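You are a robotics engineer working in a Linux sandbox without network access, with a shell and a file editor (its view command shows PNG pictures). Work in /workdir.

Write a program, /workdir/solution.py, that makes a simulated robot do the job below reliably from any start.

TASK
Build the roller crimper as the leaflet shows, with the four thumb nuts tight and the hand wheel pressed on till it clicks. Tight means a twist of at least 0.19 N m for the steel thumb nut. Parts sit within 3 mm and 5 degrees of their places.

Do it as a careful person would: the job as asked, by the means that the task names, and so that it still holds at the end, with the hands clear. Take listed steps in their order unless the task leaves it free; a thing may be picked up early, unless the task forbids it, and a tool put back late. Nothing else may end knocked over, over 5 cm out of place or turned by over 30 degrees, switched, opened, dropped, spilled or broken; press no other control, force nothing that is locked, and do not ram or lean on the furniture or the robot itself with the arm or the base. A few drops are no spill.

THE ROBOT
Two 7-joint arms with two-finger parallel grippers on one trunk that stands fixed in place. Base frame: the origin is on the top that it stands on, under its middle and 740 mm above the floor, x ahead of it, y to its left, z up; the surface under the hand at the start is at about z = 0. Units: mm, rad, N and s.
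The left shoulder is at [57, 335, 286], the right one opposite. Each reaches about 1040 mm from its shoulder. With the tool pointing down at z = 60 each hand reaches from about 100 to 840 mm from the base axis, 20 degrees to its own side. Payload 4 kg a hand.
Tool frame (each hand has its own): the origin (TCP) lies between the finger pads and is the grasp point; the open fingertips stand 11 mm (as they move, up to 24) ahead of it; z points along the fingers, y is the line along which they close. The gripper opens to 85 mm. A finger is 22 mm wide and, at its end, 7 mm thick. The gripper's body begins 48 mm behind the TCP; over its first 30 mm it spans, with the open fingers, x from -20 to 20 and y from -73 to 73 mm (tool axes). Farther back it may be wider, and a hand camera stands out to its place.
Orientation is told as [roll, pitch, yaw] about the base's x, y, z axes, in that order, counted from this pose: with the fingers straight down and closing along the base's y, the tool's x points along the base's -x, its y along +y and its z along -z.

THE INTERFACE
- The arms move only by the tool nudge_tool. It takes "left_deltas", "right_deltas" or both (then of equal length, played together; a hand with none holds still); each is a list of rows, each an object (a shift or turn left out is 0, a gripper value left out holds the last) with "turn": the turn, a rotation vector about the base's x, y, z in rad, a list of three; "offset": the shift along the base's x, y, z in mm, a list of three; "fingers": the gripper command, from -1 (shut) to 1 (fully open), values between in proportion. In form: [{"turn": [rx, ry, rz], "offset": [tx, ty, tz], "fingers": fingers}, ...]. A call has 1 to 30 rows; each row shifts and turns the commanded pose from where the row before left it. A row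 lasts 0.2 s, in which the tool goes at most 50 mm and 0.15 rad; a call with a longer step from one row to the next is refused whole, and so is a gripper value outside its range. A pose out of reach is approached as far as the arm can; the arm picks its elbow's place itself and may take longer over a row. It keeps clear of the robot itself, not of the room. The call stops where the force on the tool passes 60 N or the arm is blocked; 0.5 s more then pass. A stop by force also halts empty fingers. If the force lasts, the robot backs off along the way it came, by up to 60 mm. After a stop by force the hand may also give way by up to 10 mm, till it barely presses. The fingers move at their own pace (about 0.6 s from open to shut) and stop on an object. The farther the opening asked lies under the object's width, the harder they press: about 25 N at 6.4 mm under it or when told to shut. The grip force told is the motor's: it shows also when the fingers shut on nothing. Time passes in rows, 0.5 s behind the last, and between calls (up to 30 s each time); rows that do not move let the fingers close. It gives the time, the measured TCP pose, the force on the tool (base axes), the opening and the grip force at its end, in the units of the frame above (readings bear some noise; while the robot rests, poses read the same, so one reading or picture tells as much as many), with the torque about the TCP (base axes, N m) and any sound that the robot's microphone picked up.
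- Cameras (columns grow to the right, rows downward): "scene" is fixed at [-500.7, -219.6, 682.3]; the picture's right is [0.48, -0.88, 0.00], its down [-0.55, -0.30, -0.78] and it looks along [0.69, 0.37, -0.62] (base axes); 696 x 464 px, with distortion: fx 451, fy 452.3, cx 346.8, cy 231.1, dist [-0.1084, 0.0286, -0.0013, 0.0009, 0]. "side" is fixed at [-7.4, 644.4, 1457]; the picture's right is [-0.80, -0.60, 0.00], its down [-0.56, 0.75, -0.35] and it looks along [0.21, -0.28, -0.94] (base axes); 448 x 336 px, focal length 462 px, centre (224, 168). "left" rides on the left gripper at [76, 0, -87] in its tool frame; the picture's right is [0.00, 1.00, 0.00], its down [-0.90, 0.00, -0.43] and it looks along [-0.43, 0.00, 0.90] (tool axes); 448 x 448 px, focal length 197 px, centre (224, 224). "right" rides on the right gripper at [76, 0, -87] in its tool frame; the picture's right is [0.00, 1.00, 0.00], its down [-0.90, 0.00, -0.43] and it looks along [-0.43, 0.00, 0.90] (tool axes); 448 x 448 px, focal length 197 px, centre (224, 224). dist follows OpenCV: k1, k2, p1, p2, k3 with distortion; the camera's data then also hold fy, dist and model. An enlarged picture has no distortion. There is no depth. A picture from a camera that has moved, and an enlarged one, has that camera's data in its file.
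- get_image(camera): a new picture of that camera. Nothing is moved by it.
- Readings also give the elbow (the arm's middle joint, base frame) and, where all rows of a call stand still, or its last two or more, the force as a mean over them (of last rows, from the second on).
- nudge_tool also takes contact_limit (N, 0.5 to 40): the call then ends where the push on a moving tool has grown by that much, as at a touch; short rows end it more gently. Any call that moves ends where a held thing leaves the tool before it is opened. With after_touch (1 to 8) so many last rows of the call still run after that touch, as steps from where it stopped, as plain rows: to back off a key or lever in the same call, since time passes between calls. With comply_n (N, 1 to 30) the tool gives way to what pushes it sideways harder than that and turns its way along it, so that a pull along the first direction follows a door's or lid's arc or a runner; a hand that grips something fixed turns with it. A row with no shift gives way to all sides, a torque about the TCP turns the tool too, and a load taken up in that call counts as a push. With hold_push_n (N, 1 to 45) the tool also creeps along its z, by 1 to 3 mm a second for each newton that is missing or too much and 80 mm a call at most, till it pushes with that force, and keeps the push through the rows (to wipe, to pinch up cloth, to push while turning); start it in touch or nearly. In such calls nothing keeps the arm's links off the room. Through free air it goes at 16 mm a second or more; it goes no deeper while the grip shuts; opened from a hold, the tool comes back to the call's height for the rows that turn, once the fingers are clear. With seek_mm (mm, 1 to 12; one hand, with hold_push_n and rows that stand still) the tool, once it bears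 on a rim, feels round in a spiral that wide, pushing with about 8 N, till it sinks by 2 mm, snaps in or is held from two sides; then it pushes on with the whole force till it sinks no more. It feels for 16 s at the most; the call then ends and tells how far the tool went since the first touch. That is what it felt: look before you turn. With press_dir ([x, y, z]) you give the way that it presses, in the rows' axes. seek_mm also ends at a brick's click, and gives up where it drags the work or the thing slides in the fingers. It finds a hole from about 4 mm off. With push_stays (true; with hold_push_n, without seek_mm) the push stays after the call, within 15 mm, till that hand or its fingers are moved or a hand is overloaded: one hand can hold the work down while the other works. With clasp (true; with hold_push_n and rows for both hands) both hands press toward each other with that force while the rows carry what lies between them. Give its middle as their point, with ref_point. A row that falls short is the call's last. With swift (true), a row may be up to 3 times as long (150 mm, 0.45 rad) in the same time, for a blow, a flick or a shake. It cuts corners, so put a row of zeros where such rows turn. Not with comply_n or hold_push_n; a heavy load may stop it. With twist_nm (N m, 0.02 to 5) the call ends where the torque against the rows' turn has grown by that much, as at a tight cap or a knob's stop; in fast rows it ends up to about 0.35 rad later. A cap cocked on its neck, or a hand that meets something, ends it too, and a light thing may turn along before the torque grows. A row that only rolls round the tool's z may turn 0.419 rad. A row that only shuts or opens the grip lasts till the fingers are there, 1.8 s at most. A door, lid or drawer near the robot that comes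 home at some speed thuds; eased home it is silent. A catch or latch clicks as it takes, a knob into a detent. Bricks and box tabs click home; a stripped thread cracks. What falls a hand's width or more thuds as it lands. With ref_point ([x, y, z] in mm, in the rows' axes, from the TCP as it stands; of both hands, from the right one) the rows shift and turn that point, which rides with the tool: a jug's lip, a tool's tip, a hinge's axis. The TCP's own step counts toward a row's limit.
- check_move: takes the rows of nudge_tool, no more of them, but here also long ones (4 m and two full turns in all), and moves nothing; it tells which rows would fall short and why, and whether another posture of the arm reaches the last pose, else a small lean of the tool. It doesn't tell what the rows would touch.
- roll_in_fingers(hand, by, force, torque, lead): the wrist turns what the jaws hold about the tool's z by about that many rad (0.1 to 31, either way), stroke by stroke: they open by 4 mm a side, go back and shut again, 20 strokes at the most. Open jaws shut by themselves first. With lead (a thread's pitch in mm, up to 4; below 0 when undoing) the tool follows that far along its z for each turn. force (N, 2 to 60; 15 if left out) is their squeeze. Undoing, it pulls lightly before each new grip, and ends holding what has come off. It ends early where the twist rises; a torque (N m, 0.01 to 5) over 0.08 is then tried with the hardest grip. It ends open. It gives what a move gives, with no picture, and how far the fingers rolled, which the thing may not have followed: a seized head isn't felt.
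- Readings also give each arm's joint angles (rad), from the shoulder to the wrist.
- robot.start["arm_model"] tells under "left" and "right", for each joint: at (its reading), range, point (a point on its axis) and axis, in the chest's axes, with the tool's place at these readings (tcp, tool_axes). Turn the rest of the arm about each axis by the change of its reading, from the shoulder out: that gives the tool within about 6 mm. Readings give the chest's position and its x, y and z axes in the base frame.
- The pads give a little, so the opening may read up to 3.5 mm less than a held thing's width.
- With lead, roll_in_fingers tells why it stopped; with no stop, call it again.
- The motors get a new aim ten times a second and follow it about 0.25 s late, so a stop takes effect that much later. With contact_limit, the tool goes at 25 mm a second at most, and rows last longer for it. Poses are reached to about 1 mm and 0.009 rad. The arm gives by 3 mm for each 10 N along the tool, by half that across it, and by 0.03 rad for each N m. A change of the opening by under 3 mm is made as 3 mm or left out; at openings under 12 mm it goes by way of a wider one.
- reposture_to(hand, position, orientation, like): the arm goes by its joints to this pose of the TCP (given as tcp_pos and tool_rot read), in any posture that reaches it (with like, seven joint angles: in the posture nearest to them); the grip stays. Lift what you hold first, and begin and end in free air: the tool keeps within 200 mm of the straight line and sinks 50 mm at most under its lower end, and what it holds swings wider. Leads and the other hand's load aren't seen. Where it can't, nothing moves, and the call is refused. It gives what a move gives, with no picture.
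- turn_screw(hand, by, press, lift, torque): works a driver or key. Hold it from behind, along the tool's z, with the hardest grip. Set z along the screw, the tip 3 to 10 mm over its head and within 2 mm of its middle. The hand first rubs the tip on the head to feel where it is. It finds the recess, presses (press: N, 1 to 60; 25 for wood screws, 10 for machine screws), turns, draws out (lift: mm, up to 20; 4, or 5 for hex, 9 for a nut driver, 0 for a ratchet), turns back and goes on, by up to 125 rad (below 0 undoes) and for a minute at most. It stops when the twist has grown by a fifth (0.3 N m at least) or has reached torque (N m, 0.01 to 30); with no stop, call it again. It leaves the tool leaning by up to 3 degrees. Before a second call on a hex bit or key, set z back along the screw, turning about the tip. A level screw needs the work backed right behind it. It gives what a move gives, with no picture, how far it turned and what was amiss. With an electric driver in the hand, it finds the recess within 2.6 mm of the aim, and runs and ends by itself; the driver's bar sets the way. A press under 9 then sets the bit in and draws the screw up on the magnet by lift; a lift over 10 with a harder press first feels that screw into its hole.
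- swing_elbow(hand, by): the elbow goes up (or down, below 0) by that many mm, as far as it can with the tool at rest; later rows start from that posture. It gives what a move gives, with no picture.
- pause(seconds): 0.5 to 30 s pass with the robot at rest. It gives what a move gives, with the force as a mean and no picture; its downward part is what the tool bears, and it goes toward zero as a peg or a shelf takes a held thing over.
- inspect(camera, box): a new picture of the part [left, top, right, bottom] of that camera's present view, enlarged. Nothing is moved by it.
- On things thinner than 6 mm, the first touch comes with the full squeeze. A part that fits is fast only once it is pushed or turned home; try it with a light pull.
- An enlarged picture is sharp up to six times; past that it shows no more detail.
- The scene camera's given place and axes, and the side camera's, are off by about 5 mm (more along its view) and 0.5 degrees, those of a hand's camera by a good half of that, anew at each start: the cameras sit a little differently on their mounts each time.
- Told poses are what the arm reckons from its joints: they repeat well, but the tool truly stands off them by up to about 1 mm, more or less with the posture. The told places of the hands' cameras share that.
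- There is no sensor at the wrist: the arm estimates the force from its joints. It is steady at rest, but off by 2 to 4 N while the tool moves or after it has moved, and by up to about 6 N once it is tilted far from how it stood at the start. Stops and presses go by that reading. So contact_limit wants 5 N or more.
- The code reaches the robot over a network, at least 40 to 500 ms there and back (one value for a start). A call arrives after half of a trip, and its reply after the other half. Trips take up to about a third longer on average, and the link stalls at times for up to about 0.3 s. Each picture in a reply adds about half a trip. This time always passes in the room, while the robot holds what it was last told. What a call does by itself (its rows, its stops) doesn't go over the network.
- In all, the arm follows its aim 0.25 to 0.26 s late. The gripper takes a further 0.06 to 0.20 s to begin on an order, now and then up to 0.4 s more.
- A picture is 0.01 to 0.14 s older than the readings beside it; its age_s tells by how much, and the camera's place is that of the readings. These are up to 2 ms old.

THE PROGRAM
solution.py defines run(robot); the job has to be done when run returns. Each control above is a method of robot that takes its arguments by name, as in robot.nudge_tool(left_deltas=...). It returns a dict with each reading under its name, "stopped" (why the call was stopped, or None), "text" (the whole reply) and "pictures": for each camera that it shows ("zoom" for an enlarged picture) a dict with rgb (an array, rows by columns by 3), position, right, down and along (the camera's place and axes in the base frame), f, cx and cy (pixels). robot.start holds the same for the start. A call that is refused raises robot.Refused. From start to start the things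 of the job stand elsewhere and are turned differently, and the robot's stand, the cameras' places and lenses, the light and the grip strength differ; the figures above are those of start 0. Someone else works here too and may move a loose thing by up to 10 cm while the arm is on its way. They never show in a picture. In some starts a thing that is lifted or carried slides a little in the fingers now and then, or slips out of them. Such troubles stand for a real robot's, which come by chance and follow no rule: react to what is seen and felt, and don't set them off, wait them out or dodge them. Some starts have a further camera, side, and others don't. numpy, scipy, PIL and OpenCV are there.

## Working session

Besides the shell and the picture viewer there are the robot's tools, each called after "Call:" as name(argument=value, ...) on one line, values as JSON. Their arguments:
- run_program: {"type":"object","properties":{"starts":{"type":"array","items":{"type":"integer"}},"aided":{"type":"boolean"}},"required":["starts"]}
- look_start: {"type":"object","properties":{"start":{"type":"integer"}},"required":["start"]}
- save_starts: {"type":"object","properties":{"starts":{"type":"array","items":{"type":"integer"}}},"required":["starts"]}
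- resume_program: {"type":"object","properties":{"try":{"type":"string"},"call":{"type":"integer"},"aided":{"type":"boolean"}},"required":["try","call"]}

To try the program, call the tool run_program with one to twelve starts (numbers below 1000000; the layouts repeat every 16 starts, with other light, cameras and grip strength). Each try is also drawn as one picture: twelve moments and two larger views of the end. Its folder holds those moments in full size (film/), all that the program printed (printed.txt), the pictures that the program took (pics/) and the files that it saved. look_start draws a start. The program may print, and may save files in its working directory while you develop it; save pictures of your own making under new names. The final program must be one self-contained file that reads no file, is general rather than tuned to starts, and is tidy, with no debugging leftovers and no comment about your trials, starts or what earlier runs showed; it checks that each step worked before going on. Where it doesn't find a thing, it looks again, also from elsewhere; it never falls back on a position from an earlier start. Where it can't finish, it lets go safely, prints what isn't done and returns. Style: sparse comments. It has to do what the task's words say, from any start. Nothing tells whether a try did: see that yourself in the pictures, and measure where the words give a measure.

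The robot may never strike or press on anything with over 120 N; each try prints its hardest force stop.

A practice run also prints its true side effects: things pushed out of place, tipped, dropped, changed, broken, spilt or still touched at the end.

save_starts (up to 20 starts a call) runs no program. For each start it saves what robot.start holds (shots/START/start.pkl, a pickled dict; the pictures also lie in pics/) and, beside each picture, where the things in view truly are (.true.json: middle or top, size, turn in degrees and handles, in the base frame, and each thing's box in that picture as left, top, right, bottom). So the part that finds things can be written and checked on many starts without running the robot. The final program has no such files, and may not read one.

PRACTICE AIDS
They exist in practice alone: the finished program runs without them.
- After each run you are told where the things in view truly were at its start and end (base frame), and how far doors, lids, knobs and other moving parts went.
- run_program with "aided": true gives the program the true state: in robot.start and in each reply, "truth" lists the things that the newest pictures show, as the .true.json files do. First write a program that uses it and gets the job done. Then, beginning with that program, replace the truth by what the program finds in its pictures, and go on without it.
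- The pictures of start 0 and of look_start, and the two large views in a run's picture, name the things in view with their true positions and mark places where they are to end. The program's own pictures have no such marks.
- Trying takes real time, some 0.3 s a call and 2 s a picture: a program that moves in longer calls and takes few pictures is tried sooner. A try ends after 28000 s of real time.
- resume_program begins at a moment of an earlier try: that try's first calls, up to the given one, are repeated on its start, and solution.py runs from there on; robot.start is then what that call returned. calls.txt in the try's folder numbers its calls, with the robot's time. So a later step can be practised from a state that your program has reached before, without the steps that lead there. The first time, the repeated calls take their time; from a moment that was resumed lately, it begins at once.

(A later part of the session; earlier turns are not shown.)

```bash
cd /workdir && ls -la . src tmp runs && cat build.sh resume.sh && wc -l src/*.py && cat src/10_base.py src/20_parts.py
```

```text
.:
total 108
drwxr-xr-x  8 agent agent  4096 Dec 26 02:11 .
drwxr-xr-x 22 root  root   4096 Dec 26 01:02 ..
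-rwxr-xr-x  1 agent agent   178 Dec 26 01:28 build.sh
drwxr-xr-x  2 agent agent  4096 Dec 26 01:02 pics
-rwxr-xr-x  1 agent agent   365 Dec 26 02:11 resume.sh
drwxr-xr-x 15 agent agent  4096 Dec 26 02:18 runs
drwxr-xr-x 38 agent agent  4096 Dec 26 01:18 shots
-rw-r--r--  1 agent agent 62147 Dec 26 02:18 solution.py
drwxr-xr-x  2 agent agent  4096 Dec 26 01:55 src
drwxr-xr-x  3 agent agent  4096 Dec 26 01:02 start0
drwxr-xr-x  2 agent agent  4096 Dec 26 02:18 tmp

runs:
total 60
drwxr-xr-x 15 agent agent 4096 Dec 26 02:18 .
drwxr-xr-x  8 agent agent 4096 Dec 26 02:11 ..
drwxr-xr-x  3 agent agent 4096 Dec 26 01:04 002_start1
drwxr-xr-x  4 agent agent 4096 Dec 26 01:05 003_start1
drwxr-xr-x  4 agent agent 4096 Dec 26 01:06 004_start1
drwxr-xr-x  4 agent agent 4096 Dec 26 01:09 005_start1
drwxr-xr-x  4 agent agent 4096 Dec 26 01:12 006_start5
drwxr-xr-x  4 agent agent 4096 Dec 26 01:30 008_start2
drwxr-xr-x  4 agent agent 4096 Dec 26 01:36 009_start2
drwxr-xr-x  4 agent agent 4096 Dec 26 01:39 010_start0
drwxr-xr-x  4 agent agent 4096 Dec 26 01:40 010_start3
drwxr-xr-x  4 agent agent 4096 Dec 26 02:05 011_start2
drwxr-xr-x  4 agent agent 4096 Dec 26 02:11 012_start2
drwxr-xr-x  4 agent agent 4096 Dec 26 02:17 013_start2
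drwxr-xr-x  4 agent agent 4096 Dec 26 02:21 014_start2

src:
total 80
drwxr-xr-x 2 agent agent  4096 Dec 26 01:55 .
drwxr-xr-x 8 agent agent  4096 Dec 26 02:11 ..
-rw-r--r-- 1 agent agent  7469 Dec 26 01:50 10_base.py
-rw-r--r-- 1 agent agent  4066 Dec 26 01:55 20_parts.py
-rw-r--r-- 1 agent agent 12433 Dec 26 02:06 30_vision.py
-rw-r--r-- 1 agent agent  8225 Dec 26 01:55 40_find.py
-rw-r--r-- 1 agent agent  6303 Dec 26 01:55 50_arm.py
-rw-r--r-- 1 agent agent  5699 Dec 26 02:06 60_bench.py
-rw-r--r-- 1 agent agent  3115 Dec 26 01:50 65_survey.py
-rw-r--r-- 1 agent agent  8148 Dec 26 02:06 70_handle.py
-rw-r--r-- 1 agent agent  3862 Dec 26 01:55 80_job.py

tmp:
total 16188
drwxr-xr-x 2 agent agent    4096 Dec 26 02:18 .
drwxr-xr-x 8 agent agent    4096 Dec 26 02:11 ..
-rw-r--r-- 1 agent agent   18116 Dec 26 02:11 _state.py
-rw-r--r-- 1 agent agent  941976 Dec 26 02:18 a.png
-rw-r--r-- 1 agent agent 1251144 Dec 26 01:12 b.png
-rw-r--r-- 1 agent agent    3709 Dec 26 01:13 ba.py
-rw-r--r-- 1 agent agent 2454476 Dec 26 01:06 c.png
-rw-r--r-- 1 agent agent    2123 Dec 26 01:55 dbg.py
-rw-r--r-- 1 agent agent    2536 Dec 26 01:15 dev.py
-rw-r--r-- 1 agent agent    3019 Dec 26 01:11 devbot.py
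-rw-r--r-- 1 agent agent     556 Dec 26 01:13 g.py
-rw-r--r-- 1 agent agent    1757 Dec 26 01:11 kin.py
-rw-r--r-- 1 agent agent    1133 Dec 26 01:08 lay.py
-rw-r--r-- 1 agent agent    2285 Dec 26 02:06 lib.py
-rw-r--r-- 1 agent agent     594 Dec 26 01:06 m.py
-rw-r--r-- 1 agent agent     982 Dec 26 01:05 mont.py
-rw-r--r-- 1 agent agent 1960360 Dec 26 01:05 scene0.png
-rw-r--r-- 1 agent agent 1972357 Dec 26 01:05 scene1.png
-rw-r--r-- 1 agent agent 1923262 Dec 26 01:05 scene2.png
-rw-r--r-- 1 agent agent 1908008 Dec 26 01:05 scene3.png
-rw-r--r-- 1 agent agent 1983685 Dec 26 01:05 side0.png
-rw-r--r-- 1 agent agent 2040751 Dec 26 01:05 side1.png
-rw-r--r-- 1 agent agent     362 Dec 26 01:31 t1.py
-rw-r--r-- 1 agent agent    1109 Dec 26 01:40 t2.py
-rw-r--r-- 1 agent agent    1295 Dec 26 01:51 t3.py
-rw-r--r-- 1 agent agent     360 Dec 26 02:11 v.py
-rw-r--r-- 1 agent agent    1843 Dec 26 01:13 vis0.py
-rw-r--r-- 1 agent agent     813 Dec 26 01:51 x0.py
-rw-r--r-- 1 agent agent     971 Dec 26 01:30 x1.py
-rw-r--r-- 1 agent agent    2383 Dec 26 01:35 x2.py
-rw-r--r-- 1 agent agent    1718 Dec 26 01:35 x3.py
-rw-r--r-- 1 agent agent     711 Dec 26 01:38 x4.py
-rw-r--r-- 1 agent agent     280 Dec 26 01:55 x5.py
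-rw-r--r-- 1 agent agent    1263 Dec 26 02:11 x6.py
-rw-r--r-- 1 agent agent     704 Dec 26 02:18 x7.py
#!/bin/bash
# usage: build.sh [dev files appended]
cd /workdir; cat src/*.py "$@" > solution.py; python3 -c "compile(open('solution.py').read(),'s','exec')" && wc -l solution.py
#!/bin/bash
# usage: resume.sh run call devfile   -> embeds saved state
cd /workdir; python3 - "$1" "$2" > tmp/_state.py <<'EOP'
import pickle,sys
print("\nCALL = %s\nSTATE = pickle.loads(bytes.fromhex('%s'))"%(sys.argv[2],pickle.dumps(pickle.load(open(f'runs/{sys.argv[1]}/states.pkl','rb'))[int(sys.argv[2])]).hex()))
EOP
./build.sh tmp/dbg.py tmp/_state.py "$3"
  212 src/10_base.py
  104 src/20_parts.py
  247 src/30_vision.py
  147 src/40_find.py
  135 src/50_arm.py
  116 src/60_bench.py
   62 src/65_survey.py
  169 src/70_handle.py
   83 src/80_job.py
 1275 total
"""Builds the roller crimper of the leaflet with two arms and their hand cameras.

Poses are 4 x 4 matrices in mm. The plate's frame has its origin on the table under the middle of
the four studs, x toward the hand wheel's end and y toward the leaflet.
"""
import itertools
from dataclasses import dataclass
from functools import cached_property

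import cv2
import numpy as np
from scipy.sparse.csgraph import dijkstra
from scipy.spatial.transform import Rotation

inv = np.linalg.inv
norm = np.linalg.norm
EX, EY, EZ = np.eye(3)


class Trouble(Exception):
    """A step did not work."""


# ---------------------------------------------------------------- geometry

def pose(p=(0, 0, 0), R=np.eye(3)):
    T = np.eye(4)
    T[:3, :3], T[:3, 3] = R, p
    return T


def shift(x=0., y=0., z=0.):
    return pose((x, y, z))


def turn(vector):
    return pose(R=cv2.Rodrigues(np.array(vector, float))[0])


def twist(x):
    return pose(x[:3]) @ turn(x[3:])


def rotvec(T):
    return Rotation.from_matrix(T[:3, :3]).as_rotvec()


def heading(T):
    return np.arctan2(T[1, 0], T[0, 0])


def carry(T, points):
    return np.asarray(points, float) @ T[:3, :3].T + T[:3, 3]


def unit(v):
    return v / np.maximum(norm(v, axis=-1, keepdims=True), 1e-9)


def ramp(v, low, high):
    return np.clip((v - low) / (high - low), 0, 1)


def gap(A, B):
    """Distance and angle between two poses."""
    return norm(A[:3, 3] - B[:3, 3]), norm(rotvec(A @ inv(B)))


def blend(A, B, k):
    R = turn(k * rotvec(B @ inv(A)))[:3, :3] @ A[:3, :3]
    return pose(A[:3, 3] + k * (B[:3, 3] - A[:3, 3]), R)


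def grid(*axes):
    return np.stack(np.meshgrid(*axes, indexing='ij'), -1).reshape(-1, len(axes)).astype(float)


# A solid is (pose, half sizes, radius of the edges along its z): a box or a cylinder.

def box(centre, half, radius=0.):
    return pose(centre), np.array(half, float), radius


def rod(a, b, radius):
    a, b = np.array(a, float), np.array(b, float)
    z = unit(b - a)
    x = unit(np.cross(EY if abs(z[1]) < .9 else EX, z))
    T = pose((a + b) / 2, np.column_stack([x, np.cross(z, x), z]))
    return T, np.array([radius, radius, norm(b - a) / 2]), radius


def moved(T, solids):
    return [(T @ S, half, radius) for S, half, radius in solids]


def distance(solids, points):
    """Signed distance from each point to the nearest solid."""
    nearest = np.full(len(points), 1e3)
    for T, half, radius in solids:
        q = np.abs((points - T[:3, 3]) @ T[:3, :3]) - half
        x, y, z = q[:, 0] + radius, q[:, 1] + radius, q[:, 2]
        side = np.hypot(np.maximum(x, 0), np.maximum(y, 0)) + np.minimum(np.maximum(x, y), 0) - radius
        d = np.hypot(np.maximum(side, 0), np.maximum(z, 0)) + np.minimum(np.maximum(side, z), 0)
        nearest = np.minimum(nearest, d)
    return nearest


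def hidden(solids, eye, points, grow=0.):
    """Which points have a solid between them and the eye."""
    out = np.zeros(len(points), bool)
    for T, half, radius in solids:
        o, d = (eye - T[:3, 3]) @ T[:3, :3], (points - eye) @ T[:3, :3] + 1e-9
        a, b = (-half - grow - o) / d, (half + grow - o) / d
        near, far = np.minimum(a, b), np.maximum(a, b)
        near, far = np.maximum(near.max(1), 0), np.minimum(far.min(1), 1)
        hit = near < far
        if radius:
            k = np.clip(-(d[:, :2] @ o[:2]) / (d[:, :2] ** 2).sum(1), near, far)
            hit &= norm(o[:2] + k[:, None] * d[:, :2], axis=1) < radius + grow
        out |= hit
    return out


def hull_points(solid, grow=0.):
    T, half, radius = solid
    if not radius:
        return carry(T, grid(*[(-h, h) for h in half + grow]))
    angles, r, h = np.arange(16) * np.pi / 8, radius + grow, half[2] + grow
    return carry(T, [(r * np.cos(a), r * np.sin(a), z) for a in angles for z in (-h, h)])


def beads(solids):
    """Spheres (x, y, z, r) that fill the solids."""
    out = []
    for T, half, radius in solids:
        r = radius if radius and half[2] > radius / 3 else min(half.min(), 14)
        spans = np.maximum(half - r, 0)
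        points = grid(*[np.linspace(-s, s, int(np.ceil(2 * s / max(r, 6) - .15)) + 1) if s > 1 else [0]
                        for s in spans])
        out.append(np.c_[carry(T, points), np.full(len(points), r)])
    return np.vstack(out) if out else np.zeros((0, 4))


# ---------------------------------------------------------------- the robot's build

DOWN = pose(R=np.diag([-1., 1, -1]))
UPPER_ARM, FOREARM, WRIST = 420.8, 314.3, 309.5
SHOULDERS = {'left': np.array([60, 330, 285.8]), 'right': np.array([60, -330, 285.8])}
JOINT_SIGNS = {'left': np.array([-1, 1, 1, 1, 1, 1, 1]), 'right': np.array([1, 1, -1, 1, -1, 1, -1])}
JOINT_LIMITS = np.array([2.95, 2.1, 3, 2.47, 2, 1.98, 2.8])
LENS = pose((76.4, 0, -86.8), np.column_stack([EY, unit(np.array([-.9028, 0, -.43])),
                                               unit(np.array([-.43, 0, .9028]))]))
FOCAL, PIXELS = 196.6, 448
POST = [rod((0, 0, 0), (0, 0, 92), 49), box((-18, 0, 101), (96, 31, 14)), rod((-82, 0, 88), (-82, 0, 128), 33),
        rod((0, 0, 110), (-170, 0, 730), 19), rod((-168, 0, 720), (-168, 0, 890), 23),
        box((-130, 0, 850), (70, 110, 65))]


def column(side):
    x, y, z = SHOULDERS[side]
    return [rod((x, y, 0), (x, y, z + 45), 47), box((x - 40, y, 45), (18, 30, 45))]


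def fingertip(width):
    """How far the fingertips stand ahead of the TCP."""
    return np.interp(width, [0, 17, 30, 42, 53, 64, 75, 85], [24, 24.3, 23.6, 22.4, 20.6, 18.1, 14.8, 11])


def fingers(width):
    tip, w = fingertip(width), width / 2
    solids = [box((0, 0, -76), (20, 42, 28))]
    for s in (-1, 1):
        solids += [box((0, s * (w + 3.5), tip - 19), (11, 3.5, 19)), box((0, s * (w + 8), tip - 25), (9, 5.5, 19)),
                   box((0, s * (w + 16), tip - 52), (14, 16, 11)),
                   box((0, s * (46 + .13 * width), -68), (14, 19, 24))]
    return solids


def gripper(width):
    return fingers(width) + [
        rod((0, 0, -102), (0, 0, -178), 38), box((-42, 0, -101), (13, 13, 19)), box((80, 0, -99), (19, 14, 19)),
        box((52, 0, -114), (16, 9, 9)), rod((0, 0, -140), (0, 0, -355), 46), box((52, 0, -172), (28, 46, 24))]


def joints(side, T):
    """Joint angles for a tool pose with the elbow up, or None out of reach."""
    w = T[:3, 3] - WRIST * T[:3, 2] - SHOULDERS[side]
    bend = (w @ w - UPPER_ARM ** 2 - FOREARM ** 2) / (2 * UPPER_ARM * FOREARM)
    if abs(bend) > .95:
        return None
    q1, q4 = np.arctan2(w[1], w[0]), np.arccos(bend)
    q2 = np.arctan2(norm(w[:2]), w[2]) - np.arctan2(FOREARM * np.sin(q4), UPPER_ARM + FOREARM * bend)
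    M = inv(turn(q1 * EZ) @ turn((q2 + q4) * EY)) @ T
    s = 1 if M[0, 2] >= 0 else -1
    return np.array([q1, q2, 0, q4, np.arctan2(s * M[1, 2], s * M[0, 2]), s * np.arccos(np.clip(M[2, 2], -1, 1)),
                     np.arctan2(-s * M[2, 1], s * M[2, 0])])


def in_reach(q):
    return q is not None and (np.abs(q) <= JOINT_LIMITS).all()


def chain(side, q):
    """Elbow and tool pose at these joint angles."""
    A = pose(SHOULDERS[side]) @ turn(q[0] * EZ) @ turn(q[1] * EY) @ turn(q[2] * EZ) @ shift(z=UPPER_ARM)
    B = A @ turn(q[3] * EY) @ shift(z=FOREARM) @ turn(q[4] * EZ) @ turn(q[5] * EY)
    return A[:3, 3], B @ turn((q[6] + np.pi) * EZ) @ shift(z=WRIST)


def links(side, elbow, T):
    wrist = T[:3, 3] - WRIST * T[:3, 2]
    return [rod(SHOULDERS[side], elbow + 45 * unit(elbow - SHOULDERS[side]), 55), rod(elbow, wrist, 50)]


# ---------------------------------------------------------------- the kit

PLATE_TOP, STUD_TOP, PIN_TOP = 10., 122., 24.
STUDS = [(x, y) for x in (-122, 122) for y in (-25, 25)]
PINS = [(-70, -54), (70, -54), (-50, 45), (50, 45)]
PLATE = [box((0, 0, PLATE_TOP / 2), (145, 75, PLATE_TOP / 2))] + \
        [rod((x, y, 0), (x, y, STUD_TOP), 3) for x, y in STUDS] + [rod((x, y, 0), (x, y, PIN_TOP), 3) for x, y in PINS]
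LEAFLET_SIZE, LEAFLET_SLOPE = (420, 297), np.radians(60)


@dataclass(frozen=True)
class Kind:
    """A kind of part, about its middle: x is the length or the lying axis, z is up as it is fitted.

    rest is the height of its middle as it is laid out; bite is how far the fingertips go below its top.
    """
    name: str
    count: int
    form: str
    size: tuple
    colour: str
    rest: float
    bite: float
    holes: tuple = ()
    bore: float = 3.6

    @property
    def half(self):
        return np.array(self.size) / 2

    def solids(self):
        x, y, z = self.half
        if self.form == 'bar':
            return [box((0, 0, 0), self.half)]
        if self.form == 'ring':
            return [rod((0, 0, -z), (0, 0, z), x)]
        return [rod((a, 0, 0), (b, 0, 0), r) for a, b, r in self.sections()]

    def symmetries(self):
        count = 18 if self.form == 'ring' else 1 if self is DRIVE or self is WHEEL else 2
        return [turn(2 * np.pi * i / count * EZ) for i in range(count)]

    def yaws(self):
        """The ways in which the fingers can close on it."""
        count = 24 if self.form == 'ring' else 4 if self.form == 'bar' and self.size[0] <= 70 else 2
        return 2 * np.pi * np.arange(count) / count

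    def outline(self, eye):
        return part_outline(self, eye)

    def sections(self):
        x, y, _ = self.half
        if self.form == 'wheel':
            return [(-x, x, y)]
        shaft = [(x, 141, 5), (141, 148, 8), (148, 156, 4.5)] if self.colour == 'gold' else [(x, 136, 5)]
        return [(-x, x, y), (-136, -x, 5)] + shaft


LOWER = Kind('lower bearing block', 2, 'bar', (70, 18, 26), 'black', 13, 12.5, (-25, 25))
DOUBLE = Kind('double bearing block', 2, 'bar', (70, 18, 30), 'white', 15, 11.5, (-25, 25))
CAP = Kind('bearing cap', 2, 'bar', (70, 18, 28), 'red', 14, 10.5, (-25, 25))
TABLE = Kind('feed table', 1, 'bar', (200, 36, 40), 'wood', 20, 12, (-70, 70))
STOP = Kind('depth stop', 1, 'bar', (160, 18, 52), 'blue', 26, 16, (-50, 50))
BUSH = Kind('spring bush', 4, 'ring', (16, 16, 16), 'yellow', 8, 13, (0,))
NUT = Kind('thumb nut', 4, 'ring', (25, 25, 14), 'steel', 7, 11.5, (0,))
PLAIN = Kind('plain roller', 1, 'roller', (222, 30.5, 30.5), 'steel', 23.3, 23)
DRIVE = Kind('drive roller', 1, 'roller', (222, 30.5, 30.5), 'gold', 23.3, 23)
WHEEL = Kind('hand wheel', 1, 'wheel', (25, 50, 50), 'black', 29, 37)
KINDS = [DRIVE, PLAIN, TABLE, STOP, WHEEL, DOUBLE, LOWER, CAP, NUT, BUSH]


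@dataclass(eq=False)
class Part:
    kind: Kind
    pose: np.ndarray
    score: float = 1.

    def solids(self):
        return moved(self.pose, self.kind.solids())

    def cradle(self):
        half = (60, 22, 7) if self.kind.form == 'roller' else (19, 25, 7)
        return moved(self.pose, [box((0, 0, 7 - self.kind.rest), half)])[0]

    def overlaps(self, other):
        if gap(self.pose, other.pose)[0] > self.kind.half[0] + other.kind.half[0] + 20:
            return False
        spheres = beads(other.solids()[:1])
        return (distance(self.solids()[:1], spheres[:, :3]) - spheres[:, 3]).min() < -1


def span(kind, yaw):
    """The part's width between fingers that close at this yaw."""
    return kind.size[0] if kind.form == 'bar' and abs(np.sin(yaw)) > .5 else kind.size[1]


def hold(kind, yaw, tilt=0.):
    """The tool's pose in the part's frame; a tilt is about the line along which the fingers close."""
    slide = 8 * np.sin(tilt)
    drop = 8 * np.cos(tilt) + (11 - abs(slide)) * abs(np.sin(tilt))
    return shift(z=kind.half[2] - kind.bite + drop) @ turn(yaw * EZ) @ DOWN @ turn(tilt * EY) @ \
        shift(x=slide, z=8 - fingertip(span(kind, yaw)))
```

```bash
cd /workdir && cat src/30_vision.py src/40_find.py
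```

```text
# ---------------------------------------------------------------- pictures and outlines

def tints(rgb):
    """Redness, blueness and brightness, all as logarithms; colours that glare has bleached are restored."""
    r, g, b = np.moveaxis(np.log(rgb + 8), -1, 0)
    glare = ramp(rgb[..., 1], 195, 255) ** 2
    return np.stack([(1 + 2.2 * glare) * (r - g), (1 + 2.2 * glare) * (b - g), g + .4 * glare], -1)


def table_tint(pictures):
    t = np.vstack([tints(p['rgb'][::3, ::3].astype(np.float32)).reshape(-1, 3) for p in pictures])
    brown = (t[:, 0] > .11) & (t[:, 0] < .4) & (t[:, 1] > -.42) & (t[:, 1] < -.05) & (t[:, 2] > 4.1)
    return np.median(t[brown] if brown.sum() > 200 else t, 0)


class View:
    """A picture with its camera; blind lists the solids that are known to stand in the way."""

    def __init__(self, picture, table, mount=np.eye(4), blind=()):
        self.rgb = np.asarray(picture['rgb'], np.float32)
        axes = np.column_stack([picture['right'], picture['down'], picture['along']])
        self.told = pose(picture['position'], Rotation.from_matrix(axes).as_matrix())
        self.pose = self.told @ mount
        self.f = picture['f']
        self.centre = np.array([picture['cx'], picture['cy']]) - .5
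        self.bulge = picture.get('dist', (0, 0))[:2]
        self.size = np.array(self.rgb.shape[1::-1])
        self.table, self.blind = table, list(blind)

    @property
    def eye(self):
        return self.pose[:3, 3]

    def project(self, points, camera=None):
        T = self.pose if camera is None else camera
        d = (points - T[:3, 3]) @ T[:3, :3]
        xy = d[..., :2] / np.maximum(d[..., 2:], 1e-2)
        if self.bulge[0]:
            r = np.minimum((xy ** 2).sum(-1, keepdims=True), 2)
            xy = xy * (1 + self.bulge[0] * r + self.bulge[1] * r * r)
        return self.centre + self.f * xy

    def on_level(self, uv, z):
        d = np.concatenate([(uv - self.centre) / self.f, np.ones_like(uv[..., :1])], -1) @ self.pose[:3, :3].T
        return self.eye + d * (z - self.eye[2]) / np.minimum(d[..., 2:], -1e-3)

    def scale(self, point):
        """Pixels to the millimetre at this point."""
        return self.f / max((point - self.eye) @ self.pose[:3, 2], 1)

    def sees(self, points, grow=.5):
        uv = self.project(points)
        return ((uv > 2) & (uv < self.size - 3)).all(-1) & ~hidden(self.blind, self.eye, points, grow)

    def sample(self, image, uv):
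        flat = np.clip(uv, -9, 9999).astype(np.float32).reshape(-1, 2)
        rows = np.pad(flat, ((0, -len(flat) % 256), (0, 0))).reshape(-1, 256, 2)
        out = cv2.remap(image, rows, None, cv2.INTER_LINEAR, borderMode=cv2.BORDER_REPLICATE)
        return out.reshape(-1, *image.shape[2:])[:len(flat)].reshape(*uv.shape[:-1], *image.shape[2:])

    @cached_property
    def colours(self):
        """For each colour, how much each pixel has of it, from 0 to 1."""
        tint = tints(cv2.GaussianBlur(self.rgb, (0, 0), .8)) - self.table.astype(np.float32)
        a, b, light = np.moveaxis(tint, -1, 0)
        table = ramp(np.abs(a), .1, .06) * ramp(np.abs(b), .15, .1)
        weight, lit = (cv2.blur(cv2.blur(m, (91, 91)), (61, 61)) for m in (table, table * light))
        light = light - lit / (weight + .02)
        grey = ramp(-a, .06, .13) * ramp(a, -.4, -.32) * ramp(b, -.14, -.04)
        warm = ramp(a, -.35, -.27) * ramp(a, .3, .2)
        return {'table': table, 'green': ramp(-a, .28, .36) * ramp(np.abs(b - .04), .24, .16),
                'red': ramp(a, .18, .36), 'blue': ramp(-a, .25, .4) * ramp(b, .25, .4),
                'yellow': ramp(-b, .14, .32) * warm, 'gold': ramp(-b, .1, .3) * warm,
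                'wood': ramp(-b, .05, .13) * ramp(-b, .75, .55) * warm,
                'mark': ramp(-b, .1, .25) * ramp(light, .1, .3),
                'steel': grey, 'white': grey * ramp(light, -.35, .15),
                'black': np.maximum(grey * ramp(light, .35, .1), ramp(-light, .7, 1) * ramp(a, .15, .07))}

    @cached_property
    def clear(self):
        """One for each pixel that shows none of the blind solids."""
        mask = np.zeros(self.size[::-1], np.uint8)
        for solid in self.blind:
            points = hull_points(solid, 3)
            depth = (points - self.eye) @ self.pose[:3, 2] - 5
            cuts = [a + (b - a) * da / (da - db) for a, da in zip(points, depth) if da > 0
                    for b, db in zip(points[depth < 0], depth[depth < 0])]
            if (depth > 0).any():
                uv = self.project(np.vstack([points[depth > 0], *cuts]))
                cv2.fillConvexPoly(mask, cv2.convexHull(uv.astype(np.int32)), 1)
        mask[[0, -1]] = mask[:, [0, -1]] = 1
        return 1 - mask.astype(np.float32)

    def shows(self, name, points, unseen=0.):
        """The colour's share at points on the table."""
        return self.sample(unseen + (self.colours[name] - unseen) * self.clear, self.project(points))


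class Outline:
    """Points along edges. tone is the colour step expected from their left to their right, if any."""

    def __init__(self):
        self.pieces = []

    def add(self, points, tangents, tone=(0, 0, 0), weight=1., keep=True):
        n = len(points)
        rows = np.c_[points, np.broadcast_to(tangents, (n, 3)), np.tile(tone, (n, 1)), np.full(n, weight)]
        self.pieces.append(rows[np.broadcast_to(keep, n)])

    def line(self, a, b, step, trim=1.5, **options):
        a, b = np.array(a, float), np.array(b, float)
        length = norm(b - a)
        k = np.linspace(trim, length - trim, max(int(length / step), 2))[:, None]
        self.add(a + k * unit(b - a), unit(b - a), **options)

    def ring(self, centre, axis, radius, count, facing=None, **options):
        """A circle, anticlockwise about axis; with facing, only the side that is turned toward that eye."""
        u = unit(np.cross(axis, EY))
        angles = np.arange(count)[:, None] * 2 * np.pi / count
        out = np.cos(angles) * u + np.sin(angles) * np.cross(axis, u)
        points = centre + radius * out
        keep = True if facing is None else (unit(facing - points) * out).sum(1) > .15
        self.add(points, np.cross(axis, out), keep=keep, **options)

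    def flanks(self, a, b, radius, eye, step, **options):
        """The two lines that bound a cylinder as seen from eye."""
        a, b = np.array(a, float), np.array(b, float)
        axis = unit(b - a)
        toward = eye - a - axis * (axis @ (eye - a))
        if norm(toward) > 1.5 * radius:
            k = radius / norm(toward)
            for s in (-1, 1):
                out = radius * (k * unit(toward) + s * np.sqrt(1 - k * k) * np.cross(axis, unit(toward)))
                self.line(a + out, b + out, step, **options)

    def placed(self, T, view):
        """Points, tangents, tones and weights of what the view can see with the model at T."""
        rows = np.vstack(self.pieces)
        rows = rows[view.sees(carry(T, rows[:, :3]))]
        return rows[:, :3], rows[:, 3:6], rows[:, 6:9], rows[:, 9]


BRIGHTER = (.58, .58, .58)


def plate_outline(eye):
    out = Outline()
    corners = np.array([(-144.6, -74.7), (144.6, -74.7), (144.6, 74.7), (-144.6, 74.7)])
    for a, b in zip(corners, np.roll(corners, -1, 0)):
        a, b = np.r_[a, PLATE_TOP], np.r_[b, PLATE_TOP]
        if (eye - a) @ np.cross(unit(b - a), EZ) < 5:
            out.line(a, b, 5, 3, tone=(.7, -.7, 0))
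    for x in (-30, 0, 30):
        corners = np.array([(x - 9.25, -70.1, PLATE_TOP), (x + 9.25, -70.1, PLATE_TOP), (x, -47.5, PLATE_TOP)])
        for a, b in zip(corners, np.roll(corners, -1, 0)):
            out.line(a, b, 3, 3, tone=(-.85, -.5, 0), weight=1.01)
    for x, y in PINS:
        out.ring(np.array([x, y, PIN_TOP]), EZ, 3.05, 10, tone=(-.9, -.2, -.4), weight=.5)
    return out


def part_outline(kind, eye):
    out, half = Outline(), kind.half
    if kind.form == 'bar':
        half = half - .2
        for along, (j, k) in enumerate([(1, 2), (0, 2), (0, 1)]):
            for sj, sk in itertools.product((-1, 1), repeat=2):
                a = -half.copy()
                a[j], a[k] = sj * half[j], sk * half[k]
                b = a + 2 * half * np.eye(3)[along]
                sight = unit(eye - (a + b) / 2)
                low, high = sorted([sj * sight[j], sk * sight[k]])
                if high > 0 and not 0 < low < .1:
                    out.line(a, b, max(kind.size[along] / 30, 2), weight=1. if low <= 0 else .7)
    elif kind.form == 'ring':
        side = 1 if eye[2] > 0 else -1
        face = abs(eye[2]) > half[2] + .1 * norm(eye)
        out.ring(side * half[2] * EZ, EZ, half[0] - (.4 if kind is NUT else 0), 48, None if face else eye)
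        out.ring(-side * half[2] * EZ, EZ, half[0], 32, eye, weight=.3)
        out.flanks(-half[2] * EZ, half[2] * EZ, half[0], eye, 2, weight=.3 if face else 1.)
    else:
        for a, b, radius in kind.sections():
            out.flanks(a * EX, b * EX, radius, eye, max((b - a) / 40, 2))
            for x, s in ((a, -1), (b, 1)):
                if radius > 5 or abs(x) in (136, 156):
                    out.ring(x * EX, EX, radius, int(2 * radius) + 12, None if s * (eye[0] - x) > 10 else eye)
        if kind is WHEEL and abs(eye[0]) > half[0] + .15 * norm(eye):
            side = np.sign(eye[0])
            out.ring(side * half[0] * EX, EX, 12 if side > 0 else 6, 32, weight=2.)
    side = 1 if eye[2] > 0 else -1
    if abs(eye[2]) > half[2] + .2 * norm(eye):
        for x in kind.holes:
            out.ring(np.array([x, 0, side * kind.half[2]]), side * EZ, kind.bore, 20, tone=BRIGHTER, weight=1.5)
    return out


def normals(view, points, tangents, camera=None):
    uv = view.project(points, camera)
    t = unit(view.project(points + .05 * tangents, camera) - uv)
    return uv, np.stack([-t[..., 1], t[..., 0]], -1)


def steps_across(view, uv, n, tones, reach):
    """Where the picture has an edge near each point: offset along n in pixels, and its strength."""
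    s = np.arange(-np.ceil(reach) - 3, np.ceil(reach) + 3.1, .5)
    across = uv[:, None] + s[:, None] * n[:, None]
    along = (n[:, ::-1] * [1, -1])[:, None]
    strip = sum(view.sample(view.rgb, across + k * along) for k in (-1.3, 0, 1.3)) / 3
    step, s = strip[:, 4:] - strip[:, :-4], s[2:-2]
    strength = np.where(tones.any(1)[:, None], np.einsum('nsc,nc->ns', step, tones), norm(step, axis=2))
    best = (strength * (1 - .6 * (s / (reach + 2)) ** 2))[:, 4:-4].argmax(1) + 4
    near = np.take_along_axis(strength, best[:, None] + np.arange(-4, 5), 1)
    share = np.maximum(near - .5 * near[:, 4:5], 0) + 1e-9
    peaked = near[:, 4] >= .9 * near.max(1)
    return s[best] + share @ np.arange(-2, 2.1, .5) / share.sum(1), near[:, 4] * peaked


def edge_equations(view, outline, place, x, reach, free=None):
    """Normal equations that draw an outline onto the picture's edges; place(x) is (model, camera)."""
    T, camera = place(x)
    points, tangents, tones, weights = outline(carry(inv(T), camera[:3, 3])).placed(T, view)
    if len(points) < 8:
        return np.zeros((len(x), len(x))), np.zeros(len(x)), np.zeros(0), weights[:0]
    uv, n = normals(view, carry(T, points), tangents @ T[:3, :3].T, camera)
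    offset, strength = steps_across(view, uv, n, tones, reach)
    J = np.zeros((len(uv), len(x)))
    for j in range(len(x)) if free is None else free:
        T, camera = place(x + 1e-4 * np.eye(len(x))[j])
        J[:, j] = ((view.project(carry(T, points), camera) - uv) * n).sum(1) / 1e-4
    trust = ramp(strength, 3, 14)
    w = weights * trust / (1 + (offset / (.3 * reach + .15)) ** 2) ** 1.5 / .6 ** 2
    return J.T @ (w[:, None] * J), J.T @ (w * offset), ramp(strength, 4, 8) * (np.abs(offset) < 1.5), weights


def fit(views, outline, T, spread, reach):
    """Refines a pose in its own frame, held back by spread; also gives the share of edges that were met."""
    x, stiffness = np.zeros(6), np.diag(1 / np.array(spread, float) ** 2)
    for k in (1, 1, .7, .5, .3, .2, .1, .1, 0, 0):
        A, b, met, weights = stiffness.copy(), -stiffness @ x, [], []
        for view in views:
            pixels = max(k * reach * view.scale(T[:3, 3]), 1.5)
            a, c, m, w = edge_equations(view, outline, lambda y: (T @ twist(y), view.pose), x, pixels)
            A, b, met, weights = A + a, b + c, np.r_[met, m], np.r_[weights, w]
        x += np.linalg.solve(A, b)
    return T @ twist(x), met @ weights / max(weights.sum(), 25)


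# ---------------------------------------------------------------- finding things

def find_plate(views):
    """The plate's rough pose from any pictures, or None."""
    cell, xs, ys = 4, np.arange(-200, 900, 4), np.arange(-700, 700, 4)
    points = np.c_[grid(xs, ys), np.full(len(xs) * len(ys), PLATE_TOP)]
    green = sum(v.shows('green', points) for v in views)
    brown = sum(v.shows('table', points) for v in views)
    evidence = ((green - brown) / np.maximum(green + brown, 1)).reshape(len(xs), -1).astype(np.float32)
    offsets = grid(*[np.arange(-190, 191, cell)] * 2)
    best = (0, None)
    for yaw in np.radians(np.arange(0, 180, 2)):
        beyond = (np.abs(offsets @ turn(yaw * EZ)[:2, :2]) - [145, 75]).max(1)
        kernel = (beyond < 0) / (beyond < 0).sum() - ((beyond > 0) & (beyond < 24)) / 3000
        score = cv2.matchTemplate(evidence, kernel.reshape(96, 96).astype(np.float32), cv2.TM_CCORR)
        i, j = np.unravel_index(score.argmax(), score.shape)
        if score[i, j] > best[0]:
            best = score[i, j], shift(xs[i] + 190, ys[j] + 190) @ turn(yaw * EZ)
    if best[0] < .6:
        return None
    marks = grid(np.arange(-46, 47, 2), np.arange(-74, -40, 2), [PLATE_TOP])
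    options = [best[1], best[1] @ turn(np.pi * EZ)]
    yellow = [sum(v.shows('mark', carry(T, marks)).mean() for v in views) for T in options]
    return options[np.argmax(yellow)] if max(yellow) > max(.05, 2 * min(yellow)) else None


def calibrate(views, plate):
    """Fits the plate and the camera's place on its mount to several views of one hand."""
    x = np.zeros(9 + 6 * len(views))
    spread = np.r_[15, 15, .08, [3] * 3, [.007] * 3, np.tile([.35] * 3 + [.001] * 3, len(views))]
    stiffness = np.diag(1 / spread ** 2)
    for reach in (6, 6, 4, 3, 2, 1, .6, 0, 0):
        A, b, shares = stiffness.copy(), -stiffness @ x, []
        for i, view in enumerate(views):
            own = slice(9 + 6 * i, 15 + 6 * i)
            a, c, met, weights = edge_equations(
                view, plate_outline,
                lambda y: (plate @ shift(y[0], y[1]) @ turn(y[2] * EZ), view.told @ twist(y[3:9] + y[own])),
                x, max(reach * view.scale(plate[:3, 3]), 1.5), [*range(9), *range(own.start, own.stop)])
            A, b = A + a, b + c
            shares.append(met @ weights / max(weights.sum(), 60))
        x += np.linalg.solve(A, b)
    return plate @ shift(x[0], x[1]) @ turn(x[2] * EZ), twist(x[3:9]), np.median(shares)


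def find_leaflet(views, plate):
    """Pose of the middle of the leaflet's lower edge, or None."""
    w = LEAFLET_SIZE[0] / 2
    up = np.array([0, np.cos(LEAFLET_SLOPE), np.sin(LEAFLET_SLOPE)])
    along, rise = np.linspace(6 - w, w - 6, 21), np.linspace(8, 100, 8)
    paper = np.array([x * EX + 7 * up for x in along] + [s * (w - 6) * EX + r * up for s in (-1, 1) for r in rise])
    around = np.array([(x, -7, 0) for x in along] + [s * (w + 7) * EX + r * up for s in (-1, 1) for r in rise])

    def scores(options):
        total, seen = 0, 1e-3
        for view in views:
            inner, outer = (np.vstack([carry(T, p) for T in options]) for p in (paper, around))
            both = view.sees(inner) & view.sees(outer)
            step = view.sample(view.colours['white'], view.project(inner)) - \
                view.sample(view.colours['white'], view.project(outer))
            total = total + (step * both).reshape(len(options), -1).sum(1)
            seen = seen + both.reshape(len(options), -1).sum(1)
        return total / np.maximum(seen, 30)

    best = plate @ shift(y=190)
    for x, y, yaw in ((np.arange(-100, 101, 12), np.arange(-80, 81, 7), np.arange(-.12, .13, .04)),
                      (np.arange(-15, 16, 3), np.arange(-8, 9, 2), np.arange(-.03, .04, .01))):
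        options = [best @ shift(a, b) @ turn(c * EZ) for a, b, c in grid(x, y, yaw)]
        found = scores(options)
        best = options[found.argmax()]
    return best if found.max() > .3 else None


def leaflet_solids(T):
    w, h = LEAFLET_SIZE
    return moved(T @ turn(LEAFLET_SLOPE * EX), [box((0, h / 2, -100), (w / 2 + 3, h / 2 + 3, 104))])


def find_table(views, plate):
    """The table's least and greatest x and y in the plate's frame."""
    steps = np.arange(-1000, 1001, 10)
    points = carry(plate, grid(steps, steps, [0]))
    brown = sum(view.shows('table', points) > .5 for view in views).reshape(len(steps), -1) > 0
    seen = sum(view.sample(view.clear, view.project(points)) for view in views).reshape(len(steps), -1) > 0
    edges = []
    for on, known, across in ((brown, seen, np.abs(steps) < 300), (brown.T, seen.T, np.abs(steps) < 550)):
        off = steps[(on[:, across].sum(1) < .25 * known[:, across].sum(1)) & (known[:, across].mean(1) > .2)]
        edges.append([max(off[off < -300], default=-700), min(off[off > 300], default=700)])
    return np.array(edges, float).T


def matches(view, kind, near, reach):
    """Places within reach of near where the part's silhouette fits its colour, as (score, pose)."""
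    cell = np.interp(max(kind.size), [16, 70, 220], [1, 1.6, 2.5])
    lean = norm((view.eye - near)[:2]) / (view.eye[2] - near[2])
    n = int((norm(kind.half[:2]) + kind.half[2] * min(lean, 2) * 1.3 + 8) / cell)
    m = n + int(reach / cell)
    points = near + cell * grid(np.arange(-m, m + 1), np.arange(-m, m + 1), [0])
    evidence = view.shows(kind.colour, points, .35).reshape(2 * m + 1, -1)
    yaws = [0] if kind.form == 'ring' else np.arange(0, np.pi, np.pi / (60 if kind.size[0] > 100 else 30))
    corners, scores = hull_points(kind.solids()[0]), []
    blur = int(2 * max(4, 2.5 / view.scale(near)) / cell) | 1
    for yaw in yaws:
        rays = carry(pose(near) @ turn(yaw * EZ), corners) - view.eye
        flat = (view.eye + rays * (near[2] - view.eye[2]) / rays[:, 2:] - near)[:, 1::-1] / cell + n
        inside = np.zeros((2 * n + 1, 2 * n + 1), np.uint8)
        cv2.fillConvexPoly(inside, cv2.convexHull(np.round(16 * flat).astype(np.int32)), 1, shift=4)
        band = cv2.dilate(inside, np.ones((blur + 2, blur + 2), np.uint8)) - cv2.dilate(inside, None)
        inside = cv2.erode(inside, None)
        kernel = inside / max(inside.sum(), 1) - band / max(band.sum(), 1)
        scores.append(cv2.matchTemplate(evidence, kernel.astype(np.float32), cv2.TM_CCORR))
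    best, which = np.max(scores, 0), np.argmax(scores, 0)
    peaks = (best > .4) & (best == cv2.dilate(best, np.ones((int(24 / cell) | 1,) * 2, np.uint8)))
    return sorted(((float(best[i, j]), pose(near + cell * np.array([i + n - m, j + n - m, 0])) @
                    turn(yaws[which[i, j]] * EZ)) for i, j in np.argwhere(peaks)), key=lambda found: -found[0])


def sightings(view, kind, allowed):
    """Every place where the view seems to show this kind of part; allowed tells which points may hold one."""
    mask = (view.colours[kind.colour] * view.clear > .5).astype(np.uint8)
    uv = np.argwhere(mask)[:, ::-1]
    points = view.on_level(uv, kind.rest)
    wrong = ~allowed(points)
    mask[uv[wrong, 1], uv[wrong, 0]] = 0
    count, labels = cv2.connectedComponents(cv2.morphologyEx(mask, cv2.MORPH_CLOSE, np.ones((3, 3), np.uint8)))
    found = []
    for label in range(1, count):
        blob = points[(labels[uv[:, 1], uv[:, 0]] == label) & ~wrong]
        if len(blob) < 12:
            continue
        extent, middle = np.ptp(blob, axis=0).max(), (blob.min(0) + blob.max(0)) / 2
        area = len(blob) / view.scale(middle) ** 2 / (kind.size[0] * kind.size[1])
        if area > .25 and .4 * max(kind.size) < extent < 2 * max(kind.size) + 90:
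            found += matches(view, kind, middle, 10 + abs(extent - kind.size[0]) / 2)
    return found


def pointing(view, kind, T):
    """Above zero if the drive roller's stub, or the wheel's red face, is at the +x end of this pose."""
    if kind is WHEEL:
        side = np.sign(carry(inv(T), view.eye)[0])
        face = carry(T, grid([side * kind.half[0]], np.arange(-9, 10, 2), np.arange(-9, 10, 2)))
        return side * (view.shows('red', face).mean() - .15)
    ends = [carry(T, s * grid(np.arange(141, 154), np.arange(-3, 4), [0])) for s in (1, -1)]
    return view.shows('table', ends[1], .5).mean() - view.shows('table', ends[0], .5).mean()
```

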